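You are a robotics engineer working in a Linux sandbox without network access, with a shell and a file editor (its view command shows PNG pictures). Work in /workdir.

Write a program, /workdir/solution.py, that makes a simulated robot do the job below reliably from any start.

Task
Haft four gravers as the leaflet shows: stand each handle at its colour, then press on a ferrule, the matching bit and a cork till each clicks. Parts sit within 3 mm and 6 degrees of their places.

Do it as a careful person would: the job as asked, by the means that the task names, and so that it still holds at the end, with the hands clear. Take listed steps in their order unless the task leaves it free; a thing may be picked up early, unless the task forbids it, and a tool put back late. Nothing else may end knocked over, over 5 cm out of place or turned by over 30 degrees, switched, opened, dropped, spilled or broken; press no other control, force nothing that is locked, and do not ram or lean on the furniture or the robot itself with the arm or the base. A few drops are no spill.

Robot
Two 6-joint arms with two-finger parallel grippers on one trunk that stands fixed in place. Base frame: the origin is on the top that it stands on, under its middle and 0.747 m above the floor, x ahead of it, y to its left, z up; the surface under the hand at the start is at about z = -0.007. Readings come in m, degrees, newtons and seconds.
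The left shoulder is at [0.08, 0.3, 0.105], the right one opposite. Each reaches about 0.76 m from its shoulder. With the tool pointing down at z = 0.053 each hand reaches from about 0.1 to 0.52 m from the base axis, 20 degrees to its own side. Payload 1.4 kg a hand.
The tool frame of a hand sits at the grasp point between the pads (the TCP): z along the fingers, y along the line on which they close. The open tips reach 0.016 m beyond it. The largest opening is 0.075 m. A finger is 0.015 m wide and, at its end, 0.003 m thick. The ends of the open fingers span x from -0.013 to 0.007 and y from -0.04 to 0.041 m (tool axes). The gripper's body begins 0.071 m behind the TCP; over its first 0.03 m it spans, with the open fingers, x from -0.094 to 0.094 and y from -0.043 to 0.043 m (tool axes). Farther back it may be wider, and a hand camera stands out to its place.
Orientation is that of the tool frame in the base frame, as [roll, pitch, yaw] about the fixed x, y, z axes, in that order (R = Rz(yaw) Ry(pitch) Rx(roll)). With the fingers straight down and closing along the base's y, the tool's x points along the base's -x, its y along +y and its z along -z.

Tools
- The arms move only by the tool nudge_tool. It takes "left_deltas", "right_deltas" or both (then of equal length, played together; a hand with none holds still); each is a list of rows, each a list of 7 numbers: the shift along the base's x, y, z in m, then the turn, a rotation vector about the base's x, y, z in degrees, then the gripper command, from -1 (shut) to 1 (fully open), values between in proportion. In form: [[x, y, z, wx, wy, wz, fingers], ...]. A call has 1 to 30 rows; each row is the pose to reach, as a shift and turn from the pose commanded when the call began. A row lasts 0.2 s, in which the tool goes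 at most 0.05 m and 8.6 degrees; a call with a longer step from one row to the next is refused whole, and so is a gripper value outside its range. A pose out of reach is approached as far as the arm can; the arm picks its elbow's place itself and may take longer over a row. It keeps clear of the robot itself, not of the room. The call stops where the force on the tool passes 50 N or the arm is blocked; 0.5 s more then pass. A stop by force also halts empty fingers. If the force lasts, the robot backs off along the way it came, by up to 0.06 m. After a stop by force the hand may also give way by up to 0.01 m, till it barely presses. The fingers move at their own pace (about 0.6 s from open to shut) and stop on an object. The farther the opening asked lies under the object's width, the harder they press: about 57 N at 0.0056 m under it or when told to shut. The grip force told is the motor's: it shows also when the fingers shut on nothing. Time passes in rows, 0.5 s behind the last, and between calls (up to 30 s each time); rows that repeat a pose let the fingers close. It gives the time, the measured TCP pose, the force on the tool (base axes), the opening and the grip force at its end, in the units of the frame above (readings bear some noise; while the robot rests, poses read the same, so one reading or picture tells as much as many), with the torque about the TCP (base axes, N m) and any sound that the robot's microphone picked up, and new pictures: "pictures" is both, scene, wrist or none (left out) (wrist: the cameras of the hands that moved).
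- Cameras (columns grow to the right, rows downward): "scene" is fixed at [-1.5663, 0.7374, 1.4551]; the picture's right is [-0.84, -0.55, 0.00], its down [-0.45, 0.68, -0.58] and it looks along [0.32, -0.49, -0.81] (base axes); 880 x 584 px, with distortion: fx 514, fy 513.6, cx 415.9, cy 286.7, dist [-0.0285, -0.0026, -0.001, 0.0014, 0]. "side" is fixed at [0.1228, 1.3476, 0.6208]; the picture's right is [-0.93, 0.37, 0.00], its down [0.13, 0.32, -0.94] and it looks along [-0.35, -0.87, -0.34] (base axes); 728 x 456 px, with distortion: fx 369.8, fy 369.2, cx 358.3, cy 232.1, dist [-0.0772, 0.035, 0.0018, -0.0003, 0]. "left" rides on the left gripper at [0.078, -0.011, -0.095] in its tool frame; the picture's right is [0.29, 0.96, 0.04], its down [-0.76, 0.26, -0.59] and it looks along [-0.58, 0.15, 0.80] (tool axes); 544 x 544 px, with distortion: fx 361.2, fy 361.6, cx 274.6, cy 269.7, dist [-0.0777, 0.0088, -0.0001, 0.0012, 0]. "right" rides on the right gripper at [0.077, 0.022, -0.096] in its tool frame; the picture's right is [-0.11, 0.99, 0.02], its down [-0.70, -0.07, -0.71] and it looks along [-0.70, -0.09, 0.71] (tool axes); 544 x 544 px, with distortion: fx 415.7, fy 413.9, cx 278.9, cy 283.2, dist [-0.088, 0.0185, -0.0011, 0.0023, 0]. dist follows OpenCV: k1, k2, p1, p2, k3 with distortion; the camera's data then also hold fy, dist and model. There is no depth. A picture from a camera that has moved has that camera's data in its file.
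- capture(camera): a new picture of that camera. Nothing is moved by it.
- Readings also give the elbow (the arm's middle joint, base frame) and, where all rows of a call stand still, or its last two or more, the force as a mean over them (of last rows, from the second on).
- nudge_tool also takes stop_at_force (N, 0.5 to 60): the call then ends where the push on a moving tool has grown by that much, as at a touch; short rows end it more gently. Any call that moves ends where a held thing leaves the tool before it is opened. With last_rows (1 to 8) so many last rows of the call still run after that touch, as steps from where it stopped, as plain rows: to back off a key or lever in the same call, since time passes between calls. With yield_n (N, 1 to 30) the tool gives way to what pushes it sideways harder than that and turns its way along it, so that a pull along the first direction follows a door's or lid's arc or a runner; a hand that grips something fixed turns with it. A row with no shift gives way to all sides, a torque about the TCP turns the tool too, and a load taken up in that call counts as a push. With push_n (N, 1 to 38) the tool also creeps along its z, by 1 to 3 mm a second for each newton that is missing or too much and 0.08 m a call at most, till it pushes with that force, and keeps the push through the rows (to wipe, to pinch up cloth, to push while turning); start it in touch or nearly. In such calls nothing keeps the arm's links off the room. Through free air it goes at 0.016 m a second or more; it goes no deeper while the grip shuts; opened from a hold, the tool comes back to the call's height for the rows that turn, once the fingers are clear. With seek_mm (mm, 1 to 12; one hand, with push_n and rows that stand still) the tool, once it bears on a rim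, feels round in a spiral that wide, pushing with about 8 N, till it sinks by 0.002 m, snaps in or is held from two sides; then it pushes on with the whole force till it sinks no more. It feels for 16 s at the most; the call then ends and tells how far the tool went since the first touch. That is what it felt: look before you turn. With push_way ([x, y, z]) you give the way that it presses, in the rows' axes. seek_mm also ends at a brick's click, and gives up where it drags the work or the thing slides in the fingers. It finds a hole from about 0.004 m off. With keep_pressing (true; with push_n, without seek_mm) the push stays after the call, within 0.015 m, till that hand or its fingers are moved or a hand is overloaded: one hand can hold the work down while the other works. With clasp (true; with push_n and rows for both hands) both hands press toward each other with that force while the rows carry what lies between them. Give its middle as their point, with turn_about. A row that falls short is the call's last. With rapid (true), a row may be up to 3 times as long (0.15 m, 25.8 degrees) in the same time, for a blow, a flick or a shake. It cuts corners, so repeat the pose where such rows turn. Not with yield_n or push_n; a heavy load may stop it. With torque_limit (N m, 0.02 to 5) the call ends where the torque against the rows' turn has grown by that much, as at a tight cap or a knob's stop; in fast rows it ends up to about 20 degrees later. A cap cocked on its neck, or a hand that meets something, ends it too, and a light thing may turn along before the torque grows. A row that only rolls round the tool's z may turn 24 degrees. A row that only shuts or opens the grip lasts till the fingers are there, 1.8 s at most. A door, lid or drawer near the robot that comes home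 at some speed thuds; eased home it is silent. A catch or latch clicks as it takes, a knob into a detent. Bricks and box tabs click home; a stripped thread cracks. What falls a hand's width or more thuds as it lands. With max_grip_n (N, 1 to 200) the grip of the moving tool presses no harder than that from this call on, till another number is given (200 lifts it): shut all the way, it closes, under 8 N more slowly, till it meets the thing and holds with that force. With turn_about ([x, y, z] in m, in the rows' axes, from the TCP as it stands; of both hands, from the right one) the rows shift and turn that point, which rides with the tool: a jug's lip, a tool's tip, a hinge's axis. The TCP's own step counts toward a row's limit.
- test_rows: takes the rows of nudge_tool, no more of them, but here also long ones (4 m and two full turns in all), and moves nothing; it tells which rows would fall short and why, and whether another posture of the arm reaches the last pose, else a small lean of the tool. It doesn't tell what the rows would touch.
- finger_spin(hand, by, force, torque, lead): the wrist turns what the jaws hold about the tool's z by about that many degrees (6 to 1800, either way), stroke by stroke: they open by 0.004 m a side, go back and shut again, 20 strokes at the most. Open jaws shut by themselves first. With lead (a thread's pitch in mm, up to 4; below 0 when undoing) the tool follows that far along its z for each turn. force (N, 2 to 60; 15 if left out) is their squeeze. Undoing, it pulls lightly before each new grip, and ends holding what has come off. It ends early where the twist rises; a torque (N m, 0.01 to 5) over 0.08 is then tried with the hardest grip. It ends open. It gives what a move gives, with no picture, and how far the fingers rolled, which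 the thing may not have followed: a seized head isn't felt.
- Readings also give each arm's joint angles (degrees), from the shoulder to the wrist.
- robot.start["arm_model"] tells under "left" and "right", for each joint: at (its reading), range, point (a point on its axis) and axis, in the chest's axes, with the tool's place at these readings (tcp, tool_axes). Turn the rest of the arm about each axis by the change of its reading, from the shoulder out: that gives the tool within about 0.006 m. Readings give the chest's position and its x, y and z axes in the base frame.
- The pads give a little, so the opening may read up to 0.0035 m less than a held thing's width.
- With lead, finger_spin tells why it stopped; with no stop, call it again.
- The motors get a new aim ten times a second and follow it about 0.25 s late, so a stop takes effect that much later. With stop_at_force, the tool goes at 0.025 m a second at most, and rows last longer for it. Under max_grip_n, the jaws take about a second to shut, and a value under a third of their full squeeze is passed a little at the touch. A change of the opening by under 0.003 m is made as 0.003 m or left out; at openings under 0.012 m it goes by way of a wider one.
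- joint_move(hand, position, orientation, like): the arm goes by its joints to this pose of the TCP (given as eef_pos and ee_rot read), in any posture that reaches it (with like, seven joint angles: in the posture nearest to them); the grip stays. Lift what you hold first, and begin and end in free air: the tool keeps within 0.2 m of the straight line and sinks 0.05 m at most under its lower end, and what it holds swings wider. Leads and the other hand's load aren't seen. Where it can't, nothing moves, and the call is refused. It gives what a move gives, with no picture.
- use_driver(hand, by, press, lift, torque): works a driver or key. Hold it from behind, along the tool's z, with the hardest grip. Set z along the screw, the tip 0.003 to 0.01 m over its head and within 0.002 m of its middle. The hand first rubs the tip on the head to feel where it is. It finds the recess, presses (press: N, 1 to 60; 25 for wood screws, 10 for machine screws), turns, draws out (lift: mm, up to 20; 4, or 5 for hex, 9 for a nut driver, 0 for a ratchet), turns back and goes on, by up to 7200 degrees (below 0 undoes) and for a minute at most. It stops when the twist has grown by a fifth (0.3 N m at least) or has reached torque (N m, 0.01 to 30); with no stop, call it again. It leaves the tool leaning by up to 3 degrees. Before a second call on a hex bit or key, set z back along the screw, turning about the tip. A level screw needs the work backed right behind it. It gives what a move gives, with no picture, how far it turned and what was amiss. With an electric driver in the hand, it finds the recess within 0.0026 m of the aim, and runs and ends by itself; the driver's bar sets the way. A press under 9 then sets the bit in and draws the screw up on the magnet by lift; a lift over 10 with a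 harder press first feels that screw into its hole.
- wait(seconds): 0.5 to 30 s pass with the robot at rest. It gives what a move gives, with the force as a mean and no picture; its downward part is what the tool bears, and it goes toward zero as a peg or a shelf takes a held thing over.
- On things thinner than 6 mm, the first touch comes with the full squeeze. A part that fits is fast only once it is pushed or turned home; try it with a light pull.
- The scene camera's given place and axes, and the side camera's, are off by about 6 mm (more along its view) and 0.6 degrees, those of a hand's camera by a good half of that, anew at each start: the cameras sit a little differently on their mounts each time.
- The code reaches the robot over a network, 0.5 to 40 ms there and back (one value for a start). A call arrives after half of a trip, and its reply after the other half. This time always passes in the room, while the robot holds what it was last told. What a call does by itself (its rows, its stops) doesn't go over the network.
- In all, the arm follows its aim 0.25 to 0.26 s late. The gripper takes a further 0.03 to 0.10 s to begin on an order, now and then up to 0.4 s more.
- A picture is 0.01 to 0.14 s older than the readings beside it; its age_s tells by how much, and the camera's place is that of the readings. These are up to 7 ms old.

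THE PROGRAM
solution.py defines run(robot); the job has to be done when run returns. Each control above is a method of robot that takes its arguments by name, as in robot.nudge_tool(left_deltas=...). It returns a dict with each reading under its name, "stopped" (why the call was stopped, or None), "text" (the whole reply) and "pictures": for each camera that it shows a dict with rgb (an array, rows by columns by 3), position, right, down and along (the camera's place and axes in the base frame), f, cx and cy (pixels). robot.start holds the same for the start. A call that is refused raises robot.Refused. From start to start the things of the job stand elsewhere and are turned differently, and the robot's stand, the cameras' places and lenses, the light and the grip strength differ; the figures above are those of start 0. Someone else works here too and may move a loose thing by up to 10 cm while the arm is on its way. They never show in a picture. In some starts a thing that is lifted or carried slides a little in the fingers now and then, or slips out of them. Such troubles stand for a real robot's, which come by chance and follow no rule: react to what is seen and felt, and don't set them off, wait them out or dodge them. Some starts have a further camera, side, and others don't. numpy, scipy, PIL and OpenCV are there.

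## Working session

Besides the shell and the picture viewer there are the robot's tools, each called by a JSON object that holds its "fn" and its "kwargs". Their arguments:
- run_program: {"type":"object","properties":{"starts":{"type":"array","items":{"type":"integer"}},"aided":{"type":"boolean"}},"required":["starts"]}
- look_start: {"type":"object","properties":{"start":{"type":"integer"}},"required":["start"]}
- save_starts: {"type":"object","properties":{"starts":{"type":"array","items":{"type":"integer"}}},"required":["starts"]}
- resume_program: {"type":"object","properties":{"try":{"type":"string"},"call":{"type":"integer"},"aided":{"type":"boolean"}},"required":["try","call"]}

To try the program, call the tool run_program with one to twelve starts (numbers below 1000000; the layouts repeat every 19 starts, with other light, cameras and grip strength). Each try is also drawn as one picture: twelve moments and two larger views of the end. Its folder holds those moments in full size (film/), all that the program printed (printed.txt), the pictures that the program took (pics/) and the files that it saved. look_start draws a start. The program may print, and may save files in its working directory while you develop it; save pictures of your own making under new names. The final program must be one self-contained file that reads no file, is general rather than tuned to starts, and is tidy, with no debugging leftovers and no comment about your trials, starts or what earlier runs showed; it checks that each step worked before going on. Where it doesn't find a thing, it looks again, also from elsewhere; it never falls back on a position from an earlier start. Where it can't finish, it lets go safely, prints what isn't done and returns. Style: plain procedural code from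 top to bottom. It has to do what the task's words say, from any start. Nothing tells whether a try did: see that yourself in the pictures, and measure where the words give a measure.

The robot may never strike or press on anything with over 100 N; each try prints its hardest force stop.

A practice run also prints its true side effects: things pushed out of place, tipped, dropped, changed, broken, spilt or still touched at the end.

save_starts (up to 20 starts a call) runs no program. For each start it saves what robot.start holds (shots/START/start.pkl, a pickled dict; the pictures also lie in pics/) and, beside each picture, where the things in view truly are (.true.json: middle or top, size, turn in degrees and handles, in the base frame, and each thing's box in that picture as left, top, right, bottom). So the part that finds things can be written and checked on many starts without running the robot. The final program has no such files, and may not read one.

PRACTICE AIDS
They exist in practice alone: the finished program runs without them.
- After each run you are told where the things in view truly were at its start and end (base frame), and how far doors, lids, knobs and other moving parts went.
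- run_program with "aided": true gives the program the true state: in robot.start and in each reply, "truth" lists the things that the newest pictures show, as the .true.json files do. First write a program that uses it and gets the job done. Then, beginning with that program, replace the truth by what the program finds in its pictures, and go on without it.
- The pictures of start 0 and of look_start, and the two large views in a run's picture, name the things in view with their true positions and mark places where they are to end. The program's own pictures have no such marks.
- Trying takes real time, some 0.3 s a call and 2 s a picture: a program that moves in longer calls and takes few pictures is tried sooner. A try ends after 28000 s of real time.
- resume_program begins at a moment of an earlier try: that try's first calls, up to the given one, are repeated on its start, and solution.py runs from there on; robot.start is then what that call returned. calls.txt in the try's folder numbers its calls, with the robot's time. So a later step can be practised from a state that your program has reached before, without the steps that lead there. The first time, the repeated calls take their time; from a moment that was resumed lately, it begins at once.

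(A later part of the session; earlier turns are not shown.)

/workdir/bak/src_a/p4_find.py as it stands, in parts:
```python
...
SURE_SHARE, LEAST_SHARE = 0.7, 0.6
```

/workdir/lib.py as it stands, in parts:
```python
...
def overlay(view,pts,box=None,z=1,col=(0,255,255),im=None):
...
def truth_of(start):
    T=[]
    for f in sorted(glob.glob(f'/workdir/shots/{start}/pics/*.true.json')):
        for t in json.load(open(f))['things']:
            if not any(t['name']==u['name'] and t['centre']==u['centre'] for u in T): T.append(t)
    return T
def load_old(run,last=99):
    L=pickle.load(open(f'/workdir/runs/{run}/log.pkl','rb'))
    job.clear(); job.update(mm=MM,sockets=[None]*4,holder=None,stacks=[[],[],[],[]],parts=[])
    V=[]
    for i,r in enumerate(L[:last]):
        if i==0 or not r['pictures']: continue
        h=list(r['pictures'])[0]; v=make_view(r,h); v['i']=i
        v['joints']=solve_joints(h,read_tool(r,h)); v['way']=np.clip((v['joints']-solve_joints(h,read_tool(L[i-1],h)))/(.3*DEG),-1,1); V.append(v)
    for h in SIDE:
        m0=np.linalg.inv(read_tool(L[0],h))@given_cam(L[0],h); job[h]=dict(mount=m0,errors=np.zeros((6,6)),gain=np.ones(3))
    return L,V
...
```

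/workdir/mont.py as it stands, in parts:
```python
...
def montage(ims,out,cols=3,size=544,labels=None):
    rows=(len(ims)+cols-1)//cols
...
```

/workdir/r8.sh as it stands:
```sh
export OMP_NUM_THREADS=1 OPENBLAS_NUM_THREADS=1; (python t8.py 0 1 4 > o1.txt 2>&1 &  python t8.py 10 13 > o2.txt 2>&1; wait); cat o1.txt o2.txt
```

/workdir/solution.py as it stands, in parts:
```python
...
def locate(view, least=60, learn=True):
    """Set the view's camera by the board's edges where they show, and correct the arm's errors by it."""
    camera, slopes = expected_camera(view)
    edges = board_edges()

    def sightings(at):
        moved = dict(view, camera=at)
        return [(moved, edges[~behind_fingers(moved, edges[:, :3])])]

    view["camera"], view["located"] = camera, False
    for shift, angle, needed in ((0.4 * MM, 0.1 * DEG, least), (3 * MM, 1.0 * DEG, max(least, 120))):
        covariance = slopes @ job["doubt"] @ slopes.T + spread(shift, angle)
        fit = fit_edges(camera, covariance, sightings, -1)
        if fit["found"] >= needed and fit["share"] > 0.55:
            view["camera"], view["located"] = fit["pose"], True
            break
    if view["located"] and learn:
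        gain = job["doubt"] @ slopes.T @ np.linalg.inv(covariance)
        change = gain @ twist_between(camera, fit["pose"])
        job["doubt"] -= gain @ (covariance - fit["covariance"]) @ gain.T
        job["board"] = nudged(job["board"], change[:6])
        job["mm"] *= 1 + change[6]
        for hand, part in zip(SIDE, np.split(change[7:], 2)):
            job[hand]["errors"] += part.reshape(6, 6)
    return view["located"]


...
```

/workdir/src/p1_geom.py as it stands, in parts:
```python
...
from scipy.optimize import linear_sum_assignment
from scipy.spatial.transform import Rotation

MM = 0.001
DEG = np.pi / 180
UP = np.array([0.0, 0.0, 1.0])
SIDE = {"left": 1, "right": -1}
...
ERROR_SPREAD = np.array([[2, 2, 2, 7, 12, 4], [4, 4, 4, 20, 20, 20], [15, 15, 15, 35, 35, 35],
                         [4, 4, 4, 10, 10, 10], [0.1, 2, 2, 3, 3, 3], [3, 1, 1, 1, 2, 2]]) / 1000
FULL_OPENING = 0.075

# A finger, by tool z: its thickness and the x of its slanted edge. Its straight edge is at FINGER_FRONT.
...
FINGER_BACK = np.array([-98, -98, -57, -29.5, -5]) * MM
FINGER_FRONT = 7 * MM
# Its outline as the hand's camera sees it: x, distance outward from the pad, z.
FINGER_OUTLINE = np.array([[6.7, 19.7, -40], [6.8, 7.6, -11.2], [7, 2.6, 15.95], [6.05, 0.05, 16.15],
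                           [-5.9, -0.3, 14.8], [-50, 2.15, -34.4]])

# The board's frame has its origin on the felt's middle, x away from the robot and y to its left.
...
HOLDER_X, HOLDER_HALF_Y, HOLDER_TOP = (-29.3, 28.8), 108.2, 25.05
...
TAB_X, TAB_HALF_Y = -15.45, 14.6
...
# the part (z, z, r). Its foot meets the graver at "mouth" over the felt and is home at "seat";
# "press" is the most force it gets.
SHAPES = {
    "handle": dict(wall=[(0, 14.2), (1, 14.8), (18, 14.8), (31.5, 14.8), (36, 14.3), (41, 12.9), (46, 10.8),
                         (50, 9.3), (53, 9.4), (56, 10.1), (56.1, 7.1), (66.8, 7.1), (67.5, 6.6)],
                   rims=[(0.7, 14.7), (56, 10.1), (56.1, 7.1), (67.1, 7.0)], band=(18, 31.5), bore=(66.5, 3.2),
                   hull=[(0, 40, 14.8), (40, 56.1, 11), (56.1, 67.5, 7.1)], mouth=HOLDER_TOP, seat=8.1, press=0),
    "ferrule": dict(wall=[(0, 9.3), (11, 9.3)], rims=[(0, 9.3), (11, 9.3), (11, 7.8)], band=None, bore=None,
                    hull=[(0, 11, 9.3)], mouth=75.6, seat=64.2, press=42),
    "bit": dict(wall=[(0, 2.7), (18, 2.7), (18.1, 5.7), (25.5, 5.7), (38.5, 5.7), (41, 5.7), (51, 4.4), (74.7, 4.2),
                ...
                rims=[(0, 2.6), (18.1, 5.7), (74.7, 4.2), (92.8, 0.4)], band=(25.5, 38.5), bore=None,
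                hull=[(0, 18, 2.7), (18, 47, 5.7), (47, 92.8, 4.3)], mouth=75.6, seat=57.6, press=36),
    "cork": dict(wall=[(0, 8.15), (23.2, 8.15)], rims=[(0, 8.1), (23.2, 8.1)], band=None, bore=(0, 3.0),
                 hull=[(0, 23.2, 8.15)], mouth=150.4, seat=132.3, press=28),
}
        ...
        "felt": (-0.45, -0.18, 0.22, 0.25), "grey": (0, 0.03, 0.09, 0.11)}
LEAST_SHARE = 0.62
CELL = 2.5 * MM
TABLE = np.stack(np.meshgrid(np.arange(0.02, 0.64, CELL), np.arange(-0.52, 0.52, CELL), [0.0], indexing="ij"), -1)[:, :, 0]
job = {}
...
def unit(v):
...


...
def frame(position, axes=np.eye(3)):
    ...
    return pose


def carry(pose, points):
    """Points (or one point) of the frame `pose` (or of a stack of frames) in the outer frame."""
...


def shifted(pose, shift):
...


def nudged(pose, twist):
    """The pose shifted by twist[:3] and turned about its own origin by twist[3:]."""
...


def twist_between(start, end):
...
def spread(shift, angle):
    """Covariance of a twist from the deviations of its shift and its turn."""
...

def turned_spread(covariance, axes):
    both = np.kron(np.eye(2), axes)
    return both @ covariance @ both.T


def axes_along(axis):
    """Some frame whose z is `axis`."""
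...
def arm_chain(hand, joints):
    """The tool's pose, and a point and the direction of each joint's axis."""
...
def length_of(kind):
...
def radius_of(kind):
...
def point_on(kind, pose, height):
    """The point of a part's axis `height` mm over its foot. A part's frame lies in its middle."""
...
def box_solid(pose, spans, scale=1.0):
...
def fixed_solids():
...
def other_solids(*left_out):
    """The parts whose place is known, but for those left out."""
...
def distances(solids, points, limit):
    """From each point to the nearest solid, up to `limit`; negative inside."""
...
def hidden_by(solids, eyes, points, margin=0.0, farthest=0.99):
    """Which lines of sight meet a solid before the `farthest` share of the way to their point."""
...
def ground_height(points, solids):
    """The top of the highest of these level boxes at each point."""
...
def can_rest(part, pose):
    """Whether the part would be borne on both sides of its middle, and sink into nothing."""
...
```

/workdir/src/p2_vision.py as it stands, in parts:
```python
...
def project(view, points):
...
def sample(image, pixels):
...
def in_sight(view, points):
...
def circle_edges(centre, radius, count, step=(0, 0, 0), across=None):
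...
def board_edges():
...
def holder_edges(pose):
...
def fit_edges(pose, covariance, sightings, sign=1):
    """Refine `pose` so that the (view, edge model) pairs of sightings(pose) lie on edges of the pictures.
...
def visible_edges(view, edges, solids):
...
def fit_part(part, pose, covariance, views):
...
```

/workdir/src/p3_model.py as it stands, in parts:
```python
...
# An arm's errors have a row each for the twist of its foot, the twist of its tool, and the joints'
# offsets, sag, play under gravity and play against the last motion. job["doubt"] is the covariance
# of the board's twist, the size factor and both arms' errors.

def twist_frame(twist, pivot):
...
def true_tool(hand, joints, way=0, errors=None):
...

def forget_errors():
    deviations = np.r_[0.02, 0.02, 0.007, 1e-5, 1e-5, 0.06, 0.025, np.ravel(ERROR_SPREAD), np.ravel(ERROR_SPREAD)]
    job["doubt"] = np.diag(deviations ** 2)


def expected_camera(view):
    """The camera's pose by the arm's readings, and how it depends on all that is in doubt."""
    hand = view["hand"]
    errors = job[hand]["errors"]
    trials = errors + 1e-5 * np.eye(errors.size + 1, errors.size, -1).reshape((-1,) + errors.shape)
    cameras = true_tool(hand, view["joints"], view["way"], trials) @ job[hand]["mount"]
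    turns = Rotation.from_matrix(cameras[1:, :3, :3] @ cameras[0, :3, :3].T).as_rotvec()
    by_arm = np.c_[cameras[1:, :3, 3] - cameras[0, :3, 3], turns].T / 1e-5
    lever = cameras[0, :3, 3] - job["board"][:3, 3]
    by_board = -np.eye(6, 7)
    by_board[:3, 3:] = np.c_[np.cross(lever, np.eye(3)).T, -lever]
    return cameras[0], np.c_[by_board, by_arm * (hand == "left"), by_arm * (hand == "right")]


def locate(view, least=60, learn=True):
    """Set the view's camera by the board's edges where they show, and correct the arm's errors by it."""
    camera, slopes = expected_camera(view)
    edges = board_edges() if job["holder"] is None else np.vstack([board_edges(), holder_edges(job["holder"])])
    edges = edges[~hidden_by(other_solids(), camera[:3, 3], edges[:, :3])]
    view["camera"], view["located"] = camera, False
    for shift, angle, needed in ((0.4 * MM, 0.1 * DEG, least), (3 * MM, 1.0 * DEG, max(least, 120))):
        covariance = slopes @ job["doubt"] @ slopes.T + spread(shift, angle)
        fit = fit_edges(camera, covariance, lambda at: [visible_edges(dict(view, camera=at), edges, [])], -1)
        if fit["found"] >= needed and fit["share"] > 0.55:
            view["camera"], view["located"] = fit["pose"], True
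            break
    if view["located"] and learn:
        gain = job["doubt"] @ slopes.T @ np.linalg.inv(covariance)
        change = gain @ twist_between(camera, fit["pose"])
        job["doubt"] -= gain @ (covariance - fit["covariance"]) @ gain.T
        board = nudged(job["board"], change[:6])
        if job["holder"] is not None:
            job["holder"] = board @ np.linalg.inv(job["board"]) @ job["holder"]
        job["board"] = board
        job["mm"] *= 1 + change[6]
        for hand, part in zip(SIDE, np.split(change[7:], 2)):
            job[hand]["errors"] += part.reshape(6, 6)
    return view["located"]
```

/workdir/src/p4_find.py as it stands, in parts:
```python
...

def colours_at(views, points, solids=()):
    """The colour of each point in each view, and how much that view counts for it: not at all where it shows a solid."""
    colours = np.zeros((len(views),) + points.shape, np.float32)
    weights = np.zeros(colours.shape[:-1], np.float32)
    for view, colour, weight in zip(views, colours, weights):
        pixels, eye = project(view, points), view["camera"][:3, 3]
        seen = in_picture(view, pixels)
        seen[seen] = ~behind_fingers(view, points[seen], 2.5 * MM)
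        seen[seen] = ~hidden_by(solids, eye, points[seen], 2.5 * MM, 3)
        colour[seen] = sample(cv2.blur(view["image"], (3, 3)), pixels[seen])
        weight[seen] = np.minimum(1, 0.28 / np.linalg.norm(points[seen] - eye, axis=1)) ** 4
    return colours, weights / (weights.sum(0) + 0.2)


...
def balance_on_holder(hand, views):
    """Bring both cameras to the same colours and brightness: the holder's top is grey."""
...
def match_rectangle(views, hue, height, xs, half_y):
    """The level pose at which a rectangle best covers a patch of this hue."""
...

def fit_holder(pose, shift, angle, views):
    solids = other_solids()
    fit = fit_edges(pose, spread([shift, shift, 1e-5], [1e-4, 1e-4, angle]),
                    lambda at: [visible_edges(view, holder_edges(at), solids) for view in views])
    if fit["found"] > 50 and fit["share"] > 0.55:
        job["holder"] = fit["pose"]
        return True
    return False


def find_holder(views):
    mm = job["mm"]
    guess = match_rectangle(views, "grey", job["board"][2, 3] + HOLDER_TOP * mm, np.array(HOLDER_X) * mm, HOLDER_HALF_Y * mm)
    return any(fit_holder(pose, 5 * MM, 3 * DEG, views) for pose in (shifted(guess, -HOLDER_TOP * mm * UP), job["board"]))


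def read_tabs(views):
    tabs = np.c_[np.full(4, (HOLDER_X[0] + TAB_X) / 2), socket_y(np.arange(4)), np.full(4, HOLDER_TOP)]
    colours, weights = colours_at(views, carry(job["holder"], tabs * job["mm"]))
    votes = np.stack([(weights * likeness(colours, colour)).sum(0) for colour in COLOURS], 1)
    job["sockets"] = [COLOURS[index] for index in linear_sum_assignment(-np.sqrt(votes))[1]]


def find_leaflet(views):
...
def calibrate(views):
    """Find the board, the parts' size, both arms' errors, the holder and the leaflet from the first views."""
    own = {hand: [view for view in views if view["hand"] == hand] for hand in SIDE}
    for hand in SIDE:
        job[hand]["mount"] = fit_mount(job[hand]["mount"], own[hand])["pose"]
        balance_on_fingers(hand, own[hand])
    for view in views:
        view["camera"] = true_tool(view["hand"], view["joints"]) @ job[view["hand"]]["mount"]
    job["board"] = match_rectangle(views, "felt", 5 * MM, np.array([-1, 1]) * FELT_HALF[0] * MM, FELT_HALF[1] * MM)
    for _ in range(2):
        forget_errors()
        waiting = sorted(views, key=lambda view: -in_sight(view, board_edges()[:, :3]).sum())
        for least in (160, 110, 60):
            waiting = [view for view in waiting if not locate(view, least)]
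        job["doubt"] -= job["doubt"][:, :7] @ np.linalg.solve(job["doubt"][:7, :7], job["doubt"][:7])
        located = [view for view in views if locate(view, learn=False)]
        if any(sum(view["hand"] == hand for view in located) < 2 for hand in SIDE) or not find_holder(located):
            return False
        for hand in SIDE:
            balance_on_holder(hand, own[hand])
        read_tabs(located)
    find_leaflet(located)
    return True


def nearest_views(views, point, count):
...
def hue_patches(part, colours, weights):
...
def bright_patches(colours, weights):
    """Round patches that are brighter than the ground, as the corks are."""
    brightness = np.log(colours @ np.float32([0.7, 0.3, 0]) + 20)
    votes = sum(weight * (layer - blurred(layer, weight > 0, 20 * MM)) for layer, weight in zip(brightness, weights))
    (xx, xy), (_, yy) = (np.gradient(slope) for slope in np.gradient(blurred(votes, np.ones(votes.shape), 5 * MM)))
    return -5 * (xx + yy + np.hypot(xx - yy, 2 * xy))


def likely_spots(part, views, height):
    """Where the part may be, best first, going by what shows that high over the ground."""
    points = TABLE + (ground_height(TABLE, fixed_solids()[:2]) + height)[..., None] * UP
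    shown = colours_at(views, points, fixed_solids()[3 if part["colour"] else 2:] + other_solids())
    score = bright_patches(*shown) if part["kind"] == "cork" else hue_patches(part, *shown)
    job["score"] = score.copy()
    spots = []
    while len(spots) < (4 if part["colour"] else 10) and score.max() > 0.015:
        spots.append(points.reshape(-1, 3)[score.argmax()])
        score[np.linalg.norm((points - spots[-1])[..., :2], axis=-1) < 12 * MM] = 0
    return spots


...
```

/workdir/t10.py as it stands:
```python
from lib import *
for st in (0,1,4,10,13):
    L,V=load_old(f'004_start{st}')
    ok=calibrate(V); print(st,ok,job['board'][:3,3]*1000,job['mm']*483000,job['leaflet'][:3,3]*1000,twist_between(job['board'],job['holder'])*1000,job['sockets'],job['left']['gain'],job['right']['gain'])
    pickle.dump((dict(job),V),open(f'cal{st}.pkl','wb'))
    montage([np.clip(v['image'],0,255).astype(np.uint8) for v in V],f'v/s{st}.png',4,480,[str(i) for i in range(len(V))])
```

View /workdir/v/m.png

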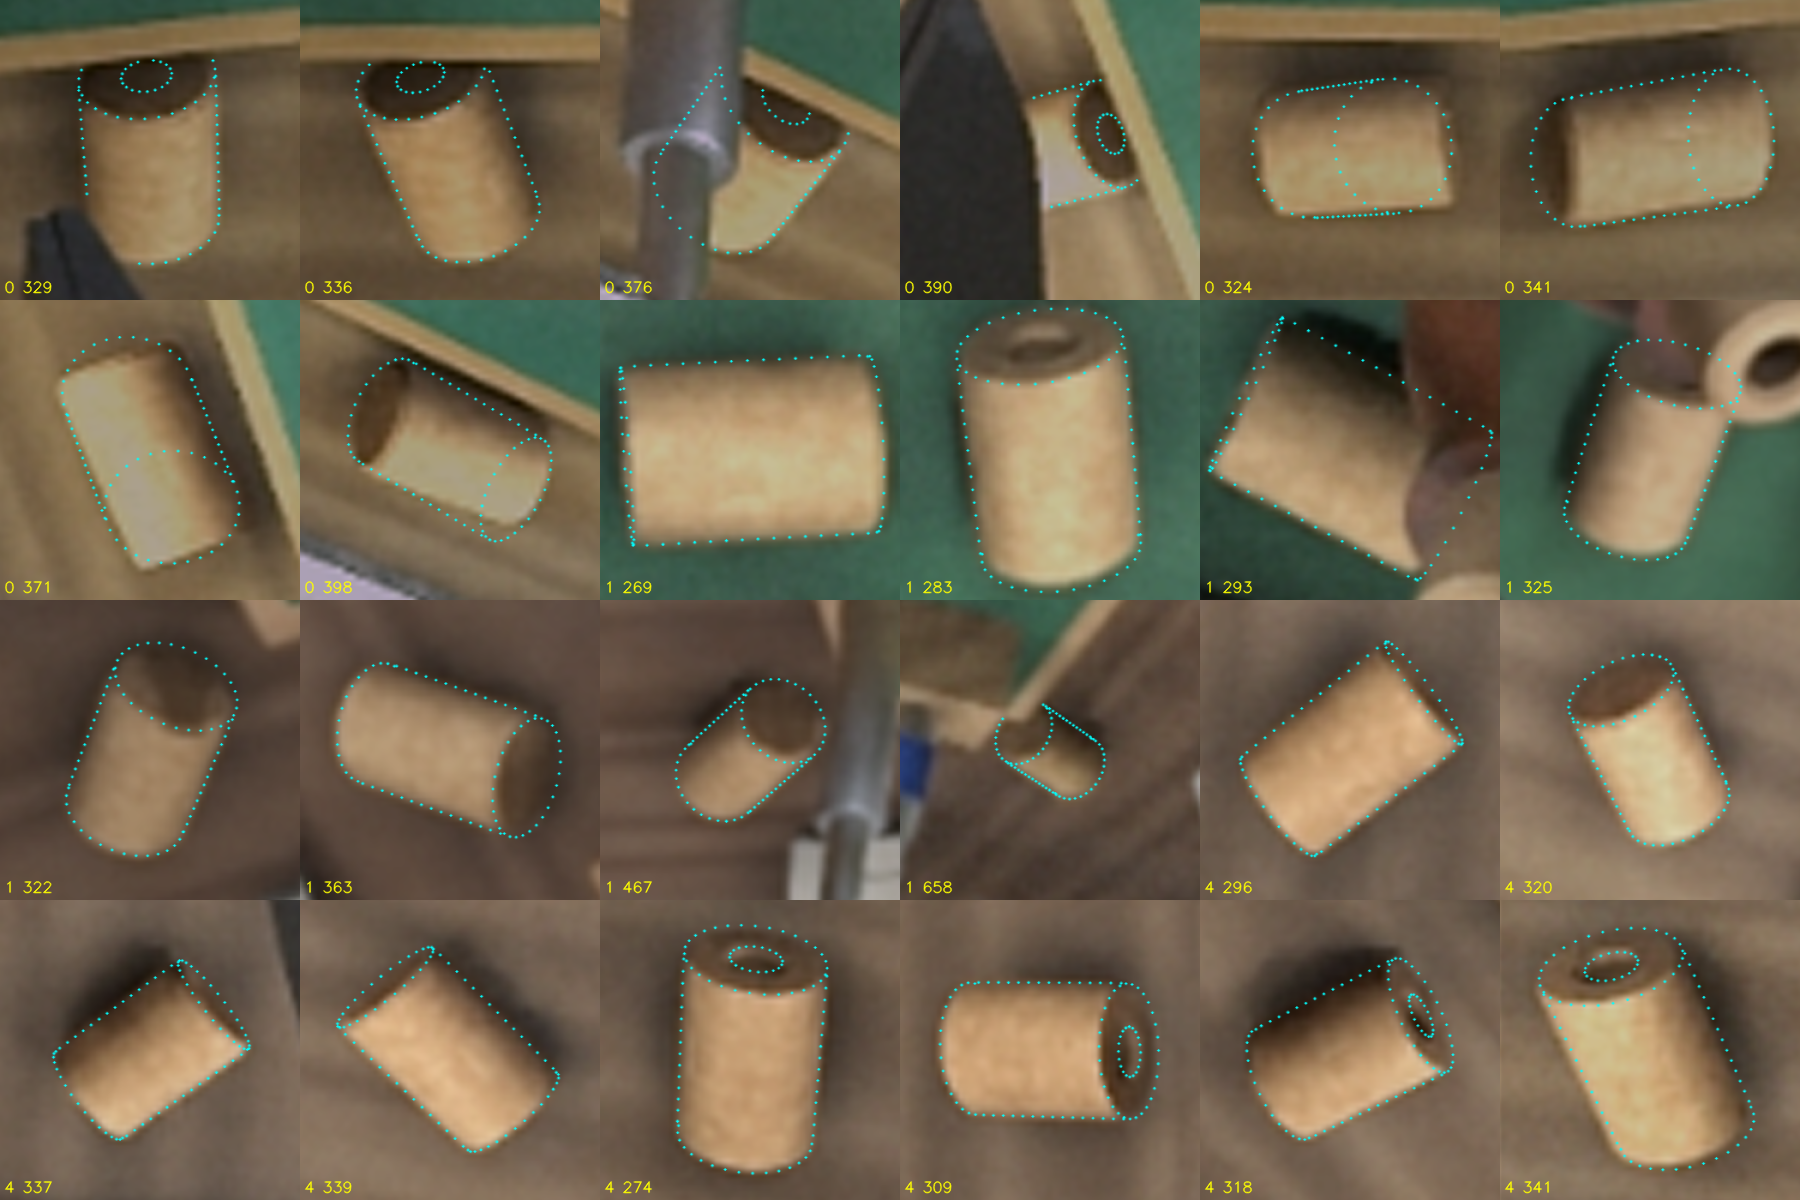

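```bash
cd /workdir && python - <<'E'
s=open('src/p1_geom.py').read()
s=s.replace("band=None, bore=(0, 3.0),","band=None, bore=None,").replace("LEAST_SHARE = 0.62\n","SURE_SHARE, LEAST_SHARE = 0.7, 0.56\n")
open('src/p1_geom.py','w').write(s)
s=open('src/p4_find.py').read()
old=s[s.index("def likely_spots"):]
new='''def over_ground(points, height):
    return points * [1, 1, 0] + (ground_height(points, fixed_solids()[:2]) + height)[..., None] * UP


def likely_spots(part, views, heights, count):
    """Where the part may be, best first, going by what shows at these heights over the ground."""
    solids = fixed_solids()[3 if part["colour"] else 2:] + other_solids()
    layers = [colours_at(views, over_ground(TABLE, height), solids) for height in heights]
    score = np.max([bright_patches(*shown) if part["kind"] == "cork" else hue_patches(part, *shown) for shown in layers], 0)
    job["score"] = score.copy()
    spots = []
    while len(spots) < count and score.max() > 0.03:
        spots.append(TABLE.reshape(-1, 3)[score.argmax()])
        score[np.linalg.norm(TABLE - spots[-1], axis=-1) < 13 * MM] = 0
    return spots


def ways_to_lie(kind):
    """Standing, lying and leaning: how high a part's colour is, and where its axis may point."""
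    band = SHAPES[kind]["band"]
    level = np.arange(0, 360, 18) * DEG if band else np.arange(0, 180, 22.5) * DEG
    level = np.c_[np.cos(level), np.sin(level), 0 * level]
    slopes = (-0.25, 0.25) if band else (-0.8, -0.35, 0.35, 0.8)
    return [(np.mean(band) * job["mm"] if band else length_of(kind) / 2, [UP]), (radius_of(kind), level),
            (radius_of(kind) + 5 * MM, np.vstack([level + slope * UP for slope in slopes]))]


def examine(part, spot, ways, views):
    """The best fit of the part with its colour over this spot."""
    kind, band = part["kind"], SHAPES[part["kind"]]["band"]
    best = dict(share=0, found=0)
    for (height, axes), handicap in zip(ways, (0, 0, 0.08)):
        middle = over_ground(spot, height)
        for axis in axes if best["share"] < SURE_SHARE else []:
            fit = dict(pose=frame(middle, axes_along(axis)))
            if band:
                fit["pose"] = shifted(fit["pose"], middle - point_on(kind, fit["pose"], np.mean(band)))
            covariance = spread(np.array([0.45, 0.45, 0]) * radius_of(kind) + 2 * MM * UP, (1.5 if axis[2] > 0.9 else 7) * DEG)
            for narrowing in (1, 2, 8):
                fit = fit_part(part, fit["pose"], covariance / narrowing, views)
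                if fit["share"] < max(0.25, 0.7 * best["share"]):
                    break
            if fit["found"] > 90 and fit["share"] - handicap > best["share"] and can_rest(part, fit["pose"]):
                best = dict(fit, share=fit["share"] - handicap)
    return best


def hole_evidence(part, views):
    """Above zero if the views put the cork's hole in its foot, below zero if in its top."""
    pose, evidence = part["pose"], 0.0
    solids = fixed_solids() + other_solids(part)
    for end in (-1, 1):
        rings = [circle_edges(end * length_of("cork") / 2 * UP, radius * job["mm"], 16)[:, :3] for radius in (1, 2.2, 4.7, 6)]
        rings = carry(pose, np.reshape(rings, (2, -1, 3)))
        for view in views:
            ray = view["camera"][:3, 3] - rings[0, 0]
            facing = end * unit(ray) @ pose[:3, 2]
            shown = in_sight(view, rings) & ~hidden_by(solids, view["camera"][:3, 3], rings, MM)
            if facing > 0.25 and shown[0].all() and shown[1].mean() > 0.6:
                middle, ring = sample(view["image"], project(view, rings)).sum(-1)
                darkness = np.log(np.percentile(ring[shown[1]], 20) / np.percentile(middle, 12))
                job.get("dbg", []).append((view, rings, darkness, facing, np.linalg.norm(ray)))
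                evidence -= end * np.clip(darkness / 0.1 - 1, -1, 2) * (facing * 0.3 / np.linalg.norm(ray)) ** 2
    return evidence


def orient_cork(part, views):
    part["hole"] += hole_evidence(part, views)
    if part["hole"] < 0:
        part.update(pose=frame(part["pose"][:3, 3], axes_along(-part["pose"][:3, 2])), hole=-part["hole"])


def find_parts(views):
    """Look in the views for the parts whose place is not known."""
    for count, needed in ((1, SURE_SHARE), (3, LEAST_SHARE)):
        for name in dict.fromkeys(name_of(part) for part in job["parts"] if part["pose"] is None):
            missing = [part for part in job["parts"] if part["pose"] is None and name_of(part) == name]
            ways = ways_to_lie(missing[0]["kind"])[:count]
            for spot in likely_spots(missing[0], views, [height for height, _ in ways[:2]], len(missing) + 3):
                if missing and distances(other_solids(), over_ground(spot, 8 * MM), MM) > 0:
                    fit = examine(missing[0], spot, ways, nearest_views(views, over_ground(spot, 15 * MM), 5))
                    if fit["share"] > needed and distances(other_solids(), fit["pose"][:3, 3], MM) > 0:
                        missing[0].update(pose=frame(fit["pose"][:3, 3], axes_along(fit["pose"][:3, 2])), hole=0.0)
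                        if name == "cork":
                            orient_cork(missing[0], views)
                        missing.pop(0)


def name_of(part):
    return f"{part['colour']} {part['kind']}" if part["colour"] else part["kind"]
'''
s=s.replace(old,new).replace("return -5 * (xx","return -2.5 * (xx")
open('src/p4_find.py','w').write(s)
E
bash r8.sh
cat > t11.py <<'E'
from lib import *
D=[]
for st in (0,1,4,10,13):
    J,V=pickle.load(open(f'found{st}.pkl','rb')); job.clear(); job.update(J); job['dbg']=D
    for part in [p for p in job['parts'] if p['kind']=='cork' and p['pose'] is not None]: hole_evidence(part,V)
D=[d for d in D if d[3]*.3/d[4]>.33]
D.sort(key=lambda d:d[2]); print(len(D))
ims=[];lab=[]
for v,r,d,f,n in D:
    u=project(v,r.mean((0,1))); w=int(8/n); ims.append(overlay(dict(v,image=np.clip(v['image']*1.3,0,255)),r[0,:0],(u[0]-w/2,u[1]-w/2,w),150/w)); lab.append('%.2f %.2f'%(d,f*.3/n))
montage(ims,'v/m.png',11,150,lab)
E
python t11.py
```

```text
   cork 1 [425.  32.   0.] sc 0.069 0.94 365 [-0.03  0.    1.  ] 0.1s
   cork 3 [360. 150.   0.] sc 0.171 0.92 303 [-0.2   0.98 -0.  ] 0.9s
   cork 3 [ 490. -125.    0.] sc 0.128 0.79 213 [0.97 0.25 0.03] 0.6s
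   cork 3 [490. -70.   0.] sc 0.092 0.71 280 [-0.24  0.97  0.  ] 1.0s
0 14.6s missing ['blue handle']
   cork 3 [437. -40.   0.] sc 0.175 0.77 247 [-1.    0.05  0.  ] 0.7s
   cork 3 [277. 107.   0.] sc 0.148 0.86 281 [1.   0.06 0.06] 0.6s
   cork 3 [397. 130.   0.] sc 0.141 0.70 271 [-0.25  0.97 -0.01] 3.4s
   cork 3 [ 485. -250.    0.] sc 0.099 0.68 209 [-0.89  0.46  0.02] 1.9s
1 18.7s missing []
   cork 1 [397. 112.   0.] sc 0.150 0.86 290 [-0.03  0.02  1.  ] 0.1s
   cork 1 [387.  65.   0.] sc 0.125 0.85 333 [-0.02  0.    1.  ] 0.1s
   cork 3 [ 400. -123.    0.] sc 0.117 0.66 258 [ 0.99 -0.17 -0.01] 2.4s
   cork 3 [ 310. -225.    0.] sc 0.114 0.75 294 [ 0.88  0.48 -0.  ] 0.7s
4 17.8s missing []
   cork 3 [ 292. -263.    0.] sc 0.181 0.84 174 [0.56 0.83 0.  ] 0.6s
   cork 3 [315.  92.   0.] sc 0.133 0.84 292 [-1.    0.09 -0.  ] 0.6s
   cork 3 [ 405. -240.    0.] sc 0.094 0.75 118 [ 0.99  0.11 -0.03] 0.6s
10 16.3s missing ['cork']
   cork 1 [327.  22.   0.] sc 0.167 0.49 175 [-0.01  0.02  1.  ] 0.1s
   cork 1 [ 395. -240.    0.] sc 0.095 0.46 117 [0.01 0.   1.  ] 0.1s
   cork 3 [370.  35.   0.] sc 0.214 0.86 338 [0.2  0.98 0.05] 0.9s
   cork 3 [327.  25.   0.] sc 0.168 0.89 322 [0.43 0.9  0.02] 0.8s
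   cork 3 [ 425. -228.    0.] sc 0.156 0.87 308 [ 0.92  0.4  -0.01] 0.7s
   cork 3 [ 397. -240.    0.] sc 0.098 0.87 328 [ 0.79  0.12 -0.6 ] 2.6s
13 16.1s missing []
81
```

View /workdir/v/m.png

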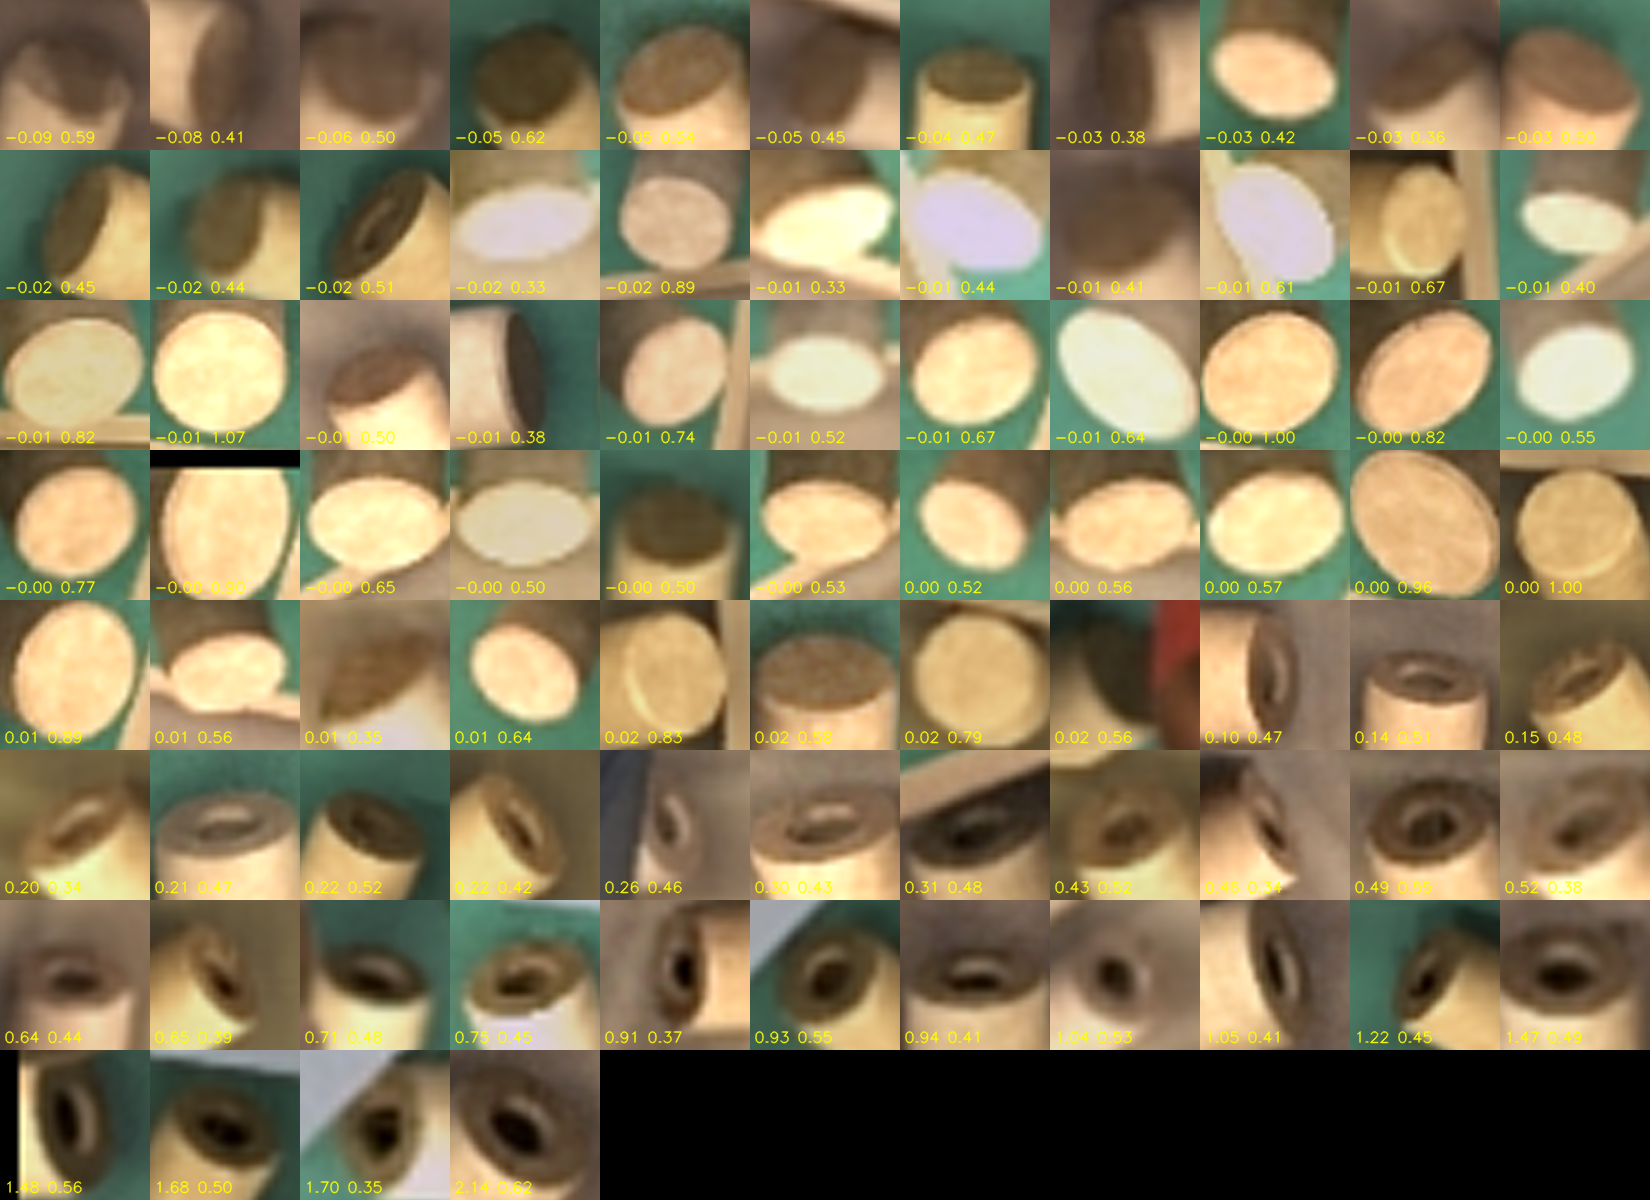

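```bash
cd /workdir && python - <<'E'
s=open('src/p1_geom.py').read()
s=s.replace("from scipy.spatial.transform","from scipy.sparse.csgraph import dijkstra\nfrom scipy.spatial.transform")
s=s.replace("FULL_OPENING = 0.075\n","""JOINT_LEVER = np.array([0.4, 0.4, 0.35, 0.27, 0.2, 0.12])
PARKED = np.array([-20, -12, 106, 76, 90, 0]) * DEG
FULL_OPENING = 0.075
""")
s=s.replace("FINGER_FRONT = 7 * MM\n","""FINGER_FRONT = 7 * MM
FINGER_TIP = np.array([1, 0, 16]) * MM
# Points of the pads at which a part's axis may cross them.
PAD_POINTS = np.array([[0.5, 0, 11], [0.5, 0, 12.8], [4, 0, 13.3], [-2, 0, 13.3]]) * MM
""")
s=s.replace('''# "press" is the most force it gets.''','''# "press" is the most force it gets, and "grips" are the heights at which it may be held.''')
s=s.replace("mouth=HOLDER_TOP, seat=8.1, press=0)","mouth=HOLDER_TOP, seat=8.1, press=0,\n                   grips=(27, 16, 63.5))")
s=s.replace("seat=64.2, press=42)","seat=64.2, press=42, grips=(5.5, 7.5, 9))")
s=s.replace("seat=57.6, press=36)","seat=57.6, press=36,\n                grips=(58, 67, 30))")
s=s.replace("seat=132.3, press=28)","seat=132.3, press=28, grips=(12, 17, 7))")
open('src/p1_geom.py','w').write(s)

s=open('src/p3_model.py').read()
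s=s.replace('''    edges = board_edges() if job["holder"] is None else np.vstack([board_edges(), holder_edges(job["holder"])])
    edges = edges[~hidden_by(other_solids(), camera[:3, 3], edges[:, :3])]
''','''    edges = board_edges()
    edges = edges[~hidden_by(solids, camera[:3, 3], edges[:, :3])]
''').replace("def locate(view, least=60, learn=True):","def locate(view, solids=(), least=30, learn=True):")
s=s.replace('''        board = nudged(job["board"], change[:6])
        if job["holder"] is not None:
            job["holder"] = board @ np.linalg.inv(job["board"]) @ job["holder"]
        job["board"] = board
''','''        job["board"] = nudged(job["board"], change[:6])
''')
open('src/p3_model.py','w').write(s)

s=open('src/p4_find.py').read()
s=s.replace("darkness / 0.1 - 1","darkness / 0.07 - 1").replace('''                job.get("dbg", []).append((view, rings, darkness, facing, np.linalg.norm(ray)))\n''','')
s=s.replace('''        located = [view for view in views if locate(view, learn=False)]
        if any(sum(view["hand"] == hand for view in located) < 2 for hand in SIDE) or not find_holder(located):
            return False
        for hand in SIDE:
            balance_on_holder(hand, own[hand])
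        read_tabs(located)
''','''    located = [view for view in views if locate(view, learn=False)]
    if any(sum(view["hand"] == hand for view in located) < 2 for hand in SIDE) or not find_holder(located):
        return False
    for hand in SIDE:
        balance_on_holder(hand, own[hand])
    read_tabs(located)
''').replace('''        job["doubt"] -= job["doubt"][:, :7]''','''    job["doubt"] -= job["doubt"][:, :7]''').replace("not locate(view, least)]","not locate(view, least=least)]")
open('src/p4_find.py','w').write(s)
E
cat > t12.py <<'E'
from lib import *
for st in (0,1,4,10,13):
    L,V=load_old(f'004_start{st}')
    use=[1,2,3,6,7]; C=[V[i] for i in use]+[V[8+i] for i in use]
    ok=calibrate(C); b=[x['size'][0] for x in truth_of(st)+[u for r in L for u in r.get('truth',[])] if 'board' in x['name']][:1]
    R=[];R0=[]
    for v in V:
        if any(v is c for c in C): continue
        v['image']*=job[v['hand']]['gain']; c0=expected_camera(v)[0]; locate(v,fixed_solids()[3:])
        f=fit_edges(v['camera'],spread(2*MM,.5*DEG),lambda at:[visible_edges(dict(v,camera=at),np.vstack([board_edges(),holder_edges(job['holder'])]),[])],-1)
        tip=lambda c:c@np.linalg.inv(job[v['hand']]['mount'])
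        if f['found']>250: R.append(twist_between(tip(v['camera']),tip(f['pose']))); R0.append(twist_between(tip(c0),tip(f['pose'])))
    k=np.r_[[1000]*3,[57.3]*3]
    print(st,ok,job['mm']*483000,b,len(R),np.sqrt((np.array(R)**2).mean(0))*k,np.sqrt((np.array(R0)**2).mean(0))*k)
print(arm_chain('left',PARKED)[0])
E
python t12.py
```

```text
0 True 483.1168344513188 [0.483] 1 [0.16 0.43 0.02 0.06 0.03 0.04] [0.71 0.46 0.59 0.07 0.15 0.05]
1 True 474.93164590589646 [0.473] 0 [nan nan nan nan nan nan] [nan nan nan nan nan nan]
4 True 471.37743279127193 [] 0 [nan nan nan nan nan nan] [nan nan nan nan nan nan]
10 True 481.13416331369035 [] 0 [nan nan nan nan nan nan] [nan nan nan nan nan nan]
13 True 466.4785044397267 [0.466] 1 [0.5  0.32 0.49 0.07 0.14 0.01] [0.37 1.14 0.56 0.   0.14 0.08]
[[-0.93 -0.34  0.16  0.26]
 [-0.34  0.94  0.06  0.37]
 [-0.17 -0.   -0.98  0.16]
 [ 0.    0.    0.    1.  ]]/workdir/t12.py:14: RuntimeWarning: Mean of empty slice.
  print(st,ok,job['mm']*483000,b,len(R),np.sqrt((np.array(R)**2).mean(0))*k,np.sqrt((np.array(R0)**2).mean(0))*k)
numpy/_core/_methods.py:144: RuntimeWarning: invalid value encountered in scalar divide
  ret = ret.dtype.type(ret / rcount)
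```

```bash
cd /workdir && python - <<'E'
s=open('src/p3_model.py').read()
s=s.replace('''# offsets, sag, play under gravity and play against the last motion. job["doubt"] is the covariance
# of the board's twist, the size factor and both arms' errors.''','''# offsets, sag, play under gravity and play against the last motion. job["doubt"] is the covariance
# of the twist of the thing that is adrift (first the board, later the holder), the size factor,
# the newest picture's own stray twist and both arms' errors.''')
old=s[s.index("def forget_errors"):]
new='''def forget_errors():
    deviations = np.r_[0.02, 0.02, 0.007, 1e-5, 1e-5, 0.06, 0.025, np.zeros(6), np.ravel(ERROR_SPREAD), np.ravel(ERROR_SPREAD)]
    job["doubt"] = np.diag(deviations ** 2)


def doubt_anew(first, covariance):
    span = slice(first, first + len(covariance))
    job["doubt"][span], job["doubt"][:, span] = 0, 0
    job["doubt"][span, span] = covariance


def move_fixture(name, pose):
    for stack in job["stacks"]:
        for part in stack:
            part["pose"] = pose @ np.linalg.inv(job[name]) @ part["pose"]
    job[name] = pose


def expected_camera(view, name):
    """The camera's pose by the arm's readings, and how all that is in doubt moves it against the named thing."""
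    hand = view["hand"]
    errors = job[hand]["errors"]
    trials = errors + 1e-5 * np.eye(errors.size + 1, errors.size, -1).reshape((-1,) + errors.shape)
    cameras = true_tool(hand, view["joints"], view["way"], trials) @ job[hand]["mount"]
    turns = Rotation.from_matrix(cameras[1:, :3, :3] @ cameras[0, :3, :3].T).as_rotvec()
    by_arm = np.c_[cameras[1:, :3, 3] - cameras[0, :3, 3], turns].T / 1e-5
    lever = cameras[0, :3, 3] - job[name][:3, 3]
    by_thing = -np.eye(6, 7)
    by_thing[:3, 3:] = np.c_[np.cross(lever, np.eye(3)).T, -lever]
    slopes = np.c_[by_thing * (name == job["adrift"]), np.eye(6), by_arm * (hand == "left"), by_arm * (hand == "right")]
    return nudged(cameras[0], view["stray"]), slopes


def fix_on(view, name, edges, solids, least):
    """Set the view's camera by the edges of the board or the holder, and correct all that is in doubt by it."""
    view["camera"], slopes = expected_camera(view, name)
    edges = edges[~hidden_by(solids, view["camera"][:3, 3], edges[:, :3])]
    covariance = slopes @ job["doubt"] @ slopes.T
    fit = fit_edges(view["camera"], covariance, lambda at: [visible_edges(dict(view, camera=at), edges, [])], -1)
    if fit["found"] >= least and fit["share"] > LEAST_SHARE:
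        gain = job["doubt"] @ slopes.T @ np.linalg.inv(covariance)
        change = gain @ twist_between(view["camera"], fit["pose"])
        doubt = job["doubt"] - gain @ (covariance - fit["covariance"]) @ gain.T
        job["doubt"] = (doubt + doubt.T) / 2
        if job["adrift"]:
            move_fixture(job["adrift"], nudged(job[job["adrift"]], change[:6]))
            job["mm"] *= 1 + change[6]
        for hand, errors in zip(SIDE, change[13:].reshape(2, 6, 6)):
            job[hand]["errors"] += errors
        view["stray"] = view["stray"] + change[7:13]
        view["camera"], view["located"] = expected_camera(view, name)[0], True
    return fit


def locate(view, solids=(), least=30):
    """Tells whether the board shows well enough in the view to fix its camera."""
    view.update(stray=np.zeros(6), located=False)
    for shift, angle, needed in ((0.4 * MM, 0.1 * DEG, least), (3 * MM, 1.0 * DEG, max(least, 100))):
        doubt_anew(7, spread(shift, angle))
        if fix_on(view, "board", board_edges(), solids, needed)["sought"] < 100 or view["located"]:
            break
    return view["located"]
'''
s=s.replace(old,new)
open('src/p3_model.py','w').write(s)

s=open('src/p4_find.py').read()
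old=s[s.index("def fit_holder"):s.index("def read_tabs")]
new='''def find_holder(views):
    mm, solids = job["mm"], other_solids(*sum(job["stacks"], []))
    guess = match_rectangle(views, "grey", job["board"][2, 3] + HOLDER_TOP * mm, np.array(HOLDER_X) * mm, HOLDER_HALF_Y * mm)
    for pose in (shifted(guess, -HOLDER_TOP * mm * UP), job["holder"]):
        fit = fit_edges(pose, level_spread(6 * MM, 3 * DEG), lambda at: [visible_edges(view, holder_edges(at), solids) for view in views])
        if fit["found"] > 120 and fit["share"] > LEAST_SHARE:
            move_fixture("holder", fit["pose"])
            job["holder_known"] = True
            break
    return job["holder_known"]


'''
s=s.replace(old,new)
old=s[s.index("    for _ in range(2):\n        forget_errors()"):s.index("    if any(sum(view[")]
new='''    for job["adrift"] in ("board", "board", None):
        forget_errors()
        waiting = sorted(views, key=lambda view: -in_sight(view, board_edges()[:, :3]).sum())
        for least in (160, 110, 60):
            waiting = [view for view in waiting if not locate(view, least=least)]
    job.update(adrift="holder", holder=job["board"])
    doubt_anew(0, np.zeros((7, 7)))
    located = [view for view in views if view["located"]]
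'''
new=new.replace('''    for job["adrift"] in ("board", "board", None):\n''','''    for adrift in ("board", "board", None):\n        job["adrift"] = adrift\n''')
s=s.replace(old,new)
s=s.replace('''def over_ground(points, height):
    return points * [1, 1, 0] + (ground_height(points, fixed_solids()[:2]) + height)[..., None] * UP
''','''def over_ground(points, height):
    """The points that high over what a part would rest on; a standing handle or bit reaches down to the felt."""
    ground = ground_height(points, fixed_solids()[:2 if height > 22 * job["mm"] else 4])
    return points * [1, 1, 0] + (ground + height)[..., None] * UP
''')
s=s.replace('''    solids = fixed_solids()[3 if part["colour"] else 2:] + other_solids()
    layers = [colours_at(views, over_ground(TABLE, height), solids) for height in heights]
''','''    tabs = box_solid(job["holder"], [(HOLDER_X[0], TAB_X), (-HOLDER_HALF_Y, HOLDER_HALF_Y), (10, HOLDER_TOP)], job["mm"])
    known = [tabs] + fixed_solids()[4:] + other_solids()
    layers = [colours_at(views, over_ground(TABLE, height), fixed_solids()[2:4], known) for height in heights]
''')
s=s.replace('''def colours_at(views, points, solids=()):
    """The colour of each point in each view, and how much that view counts for it: not at all where it shows a solid."""''','''def colours_at(views, points, screens=(), known=()):
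    """The colour of each point in each view, and how much that view counts for it.

    It does not count where one of the screens hides the point, or where it shows a known solid.
    """''')
s=s.replace("seen[seen] = ~hidden_by(solids, eye, points[seen], 2.5 * MM, 3)","seen[seen] = ~hidden_by(screens, eye, points[seen]) & ~hidden_by(known, eye, points[seen], 2.5 * MM, 3)")
s=s.replace('if band else length_of(kind) / 2, [UP])','if band else 0.8 * length_of(kind), [UP])')
s=s.replace('''            if band:
                fit["pose"] = shifted(fit["pose"], middle - point_on(kind, fit["pose"], np.mean(band)))
''','''            if band or axis[2] > 0.9:
                fit["pose"] = shifted(fit["pose"], middle - point_on(kind, fit["pose"], ways[0][0] / job["mm"]))
''')
s=s.replace("len(missing) + 3):","len(missing) + (6 if name == \"cork\" else 3)):")
open('src/p4_find.py','w').write(s)

s=open('src/p1_geom.py').read()
s=s.replace('''def turned_spread''','''def level_spread(shift, angle):
    return spread([shift, shift, 1e-5], [1e-4, 1e-4, angle])


def turned_spread''')
open('src/p1_geom.py','w').write(s)
s=open('lib.py').read()
s=s.replace("holder=None,","holder_known=False,")
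open('lib.py','w').write(s)
E
python t10.py && bash r8.sh | grep -v "cork [13].* 0\.[789][0-9] "
```

```text
0 True [344.28  -5.53   5.01] 481.7967787549161 [527.49 -44.18  -1.16] [0.05 0.03 0.   0.   0.01 0.21] ['red', 'blue', 'green', 'yellow'] [0.71 0.72 0.78] [0.68 0.65 0.74]
1 True [308.49 -32.86   6.93] 473.70935030891417 [472.57 -41.35   0.96] [0.08 0.01 0.   0.   0.01 0.23] ['red', 'blue', 'green', 'yellow'] [0.78 0.83 0.89] [0.77 0.8  0.89]
4 True [299.61  55.75   6.4 ] 468.6357501170788 [455.99 -84.61   0.54] [0.1  0.08 0.   0.02 0.   0.33] ['red', 'blue', 'green', 'yellow'] [0.82 0.81 0.91] [0.94 0.96 1.02]
10 True [304.21 -41.56   8.  ] 479.61345783022256 [488.57 -39.28   1.88] [0.04 0.09 0.   0.01 0.01 0.29] ['red', 'blue', 'green', 'yellow'] [0.78 1.04 1.34] [0.88 0.87 0.86]
13 True [ 289.87 -111.57    9.18] 465.45907723772496 [ 466.22 -138.5     3.41] [ 0.05 -0.01  0.   -0.    0.    0.32] ['red', 'blue', 'green', 'yellow'] [0.72 0.74 0.83] [0.72 0.84 0.86]
   green bit 1 [ 437. -208.    0.] sc 0.254 0.74 629 [0.01 0.   1.  ] 0.2s
   cork 3 [ 282. -203.    0.] sc 0.130 0.46 141 [0.99 0.14 0.04] 2.5s
0 30.1s missing ['blue handle', 'cork']
   cork 3 [440. -40.   0.] sc 0.160 0.65 206 [ 1.   -0.05  0.  ] 2.2s
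1 27.6s missing ['cork']
   cork 1 [455. 357.   0.] sc 0.103 0.49 152 [-0.01  0.    1.  ] 0.1s
4 29.5s missing ['cork']
   cork 1 [ 440. -145.    0.] sc 0.071 0.62 240 [0. 0. 1.] 0.1s
10 25.0s missing ['cork']
   cork 1 [322.  22.   0.] sc 0.135 0.48 174 [-0.    0.03  1.  ] 0.1s
13 29.5s missing ['cork']
```

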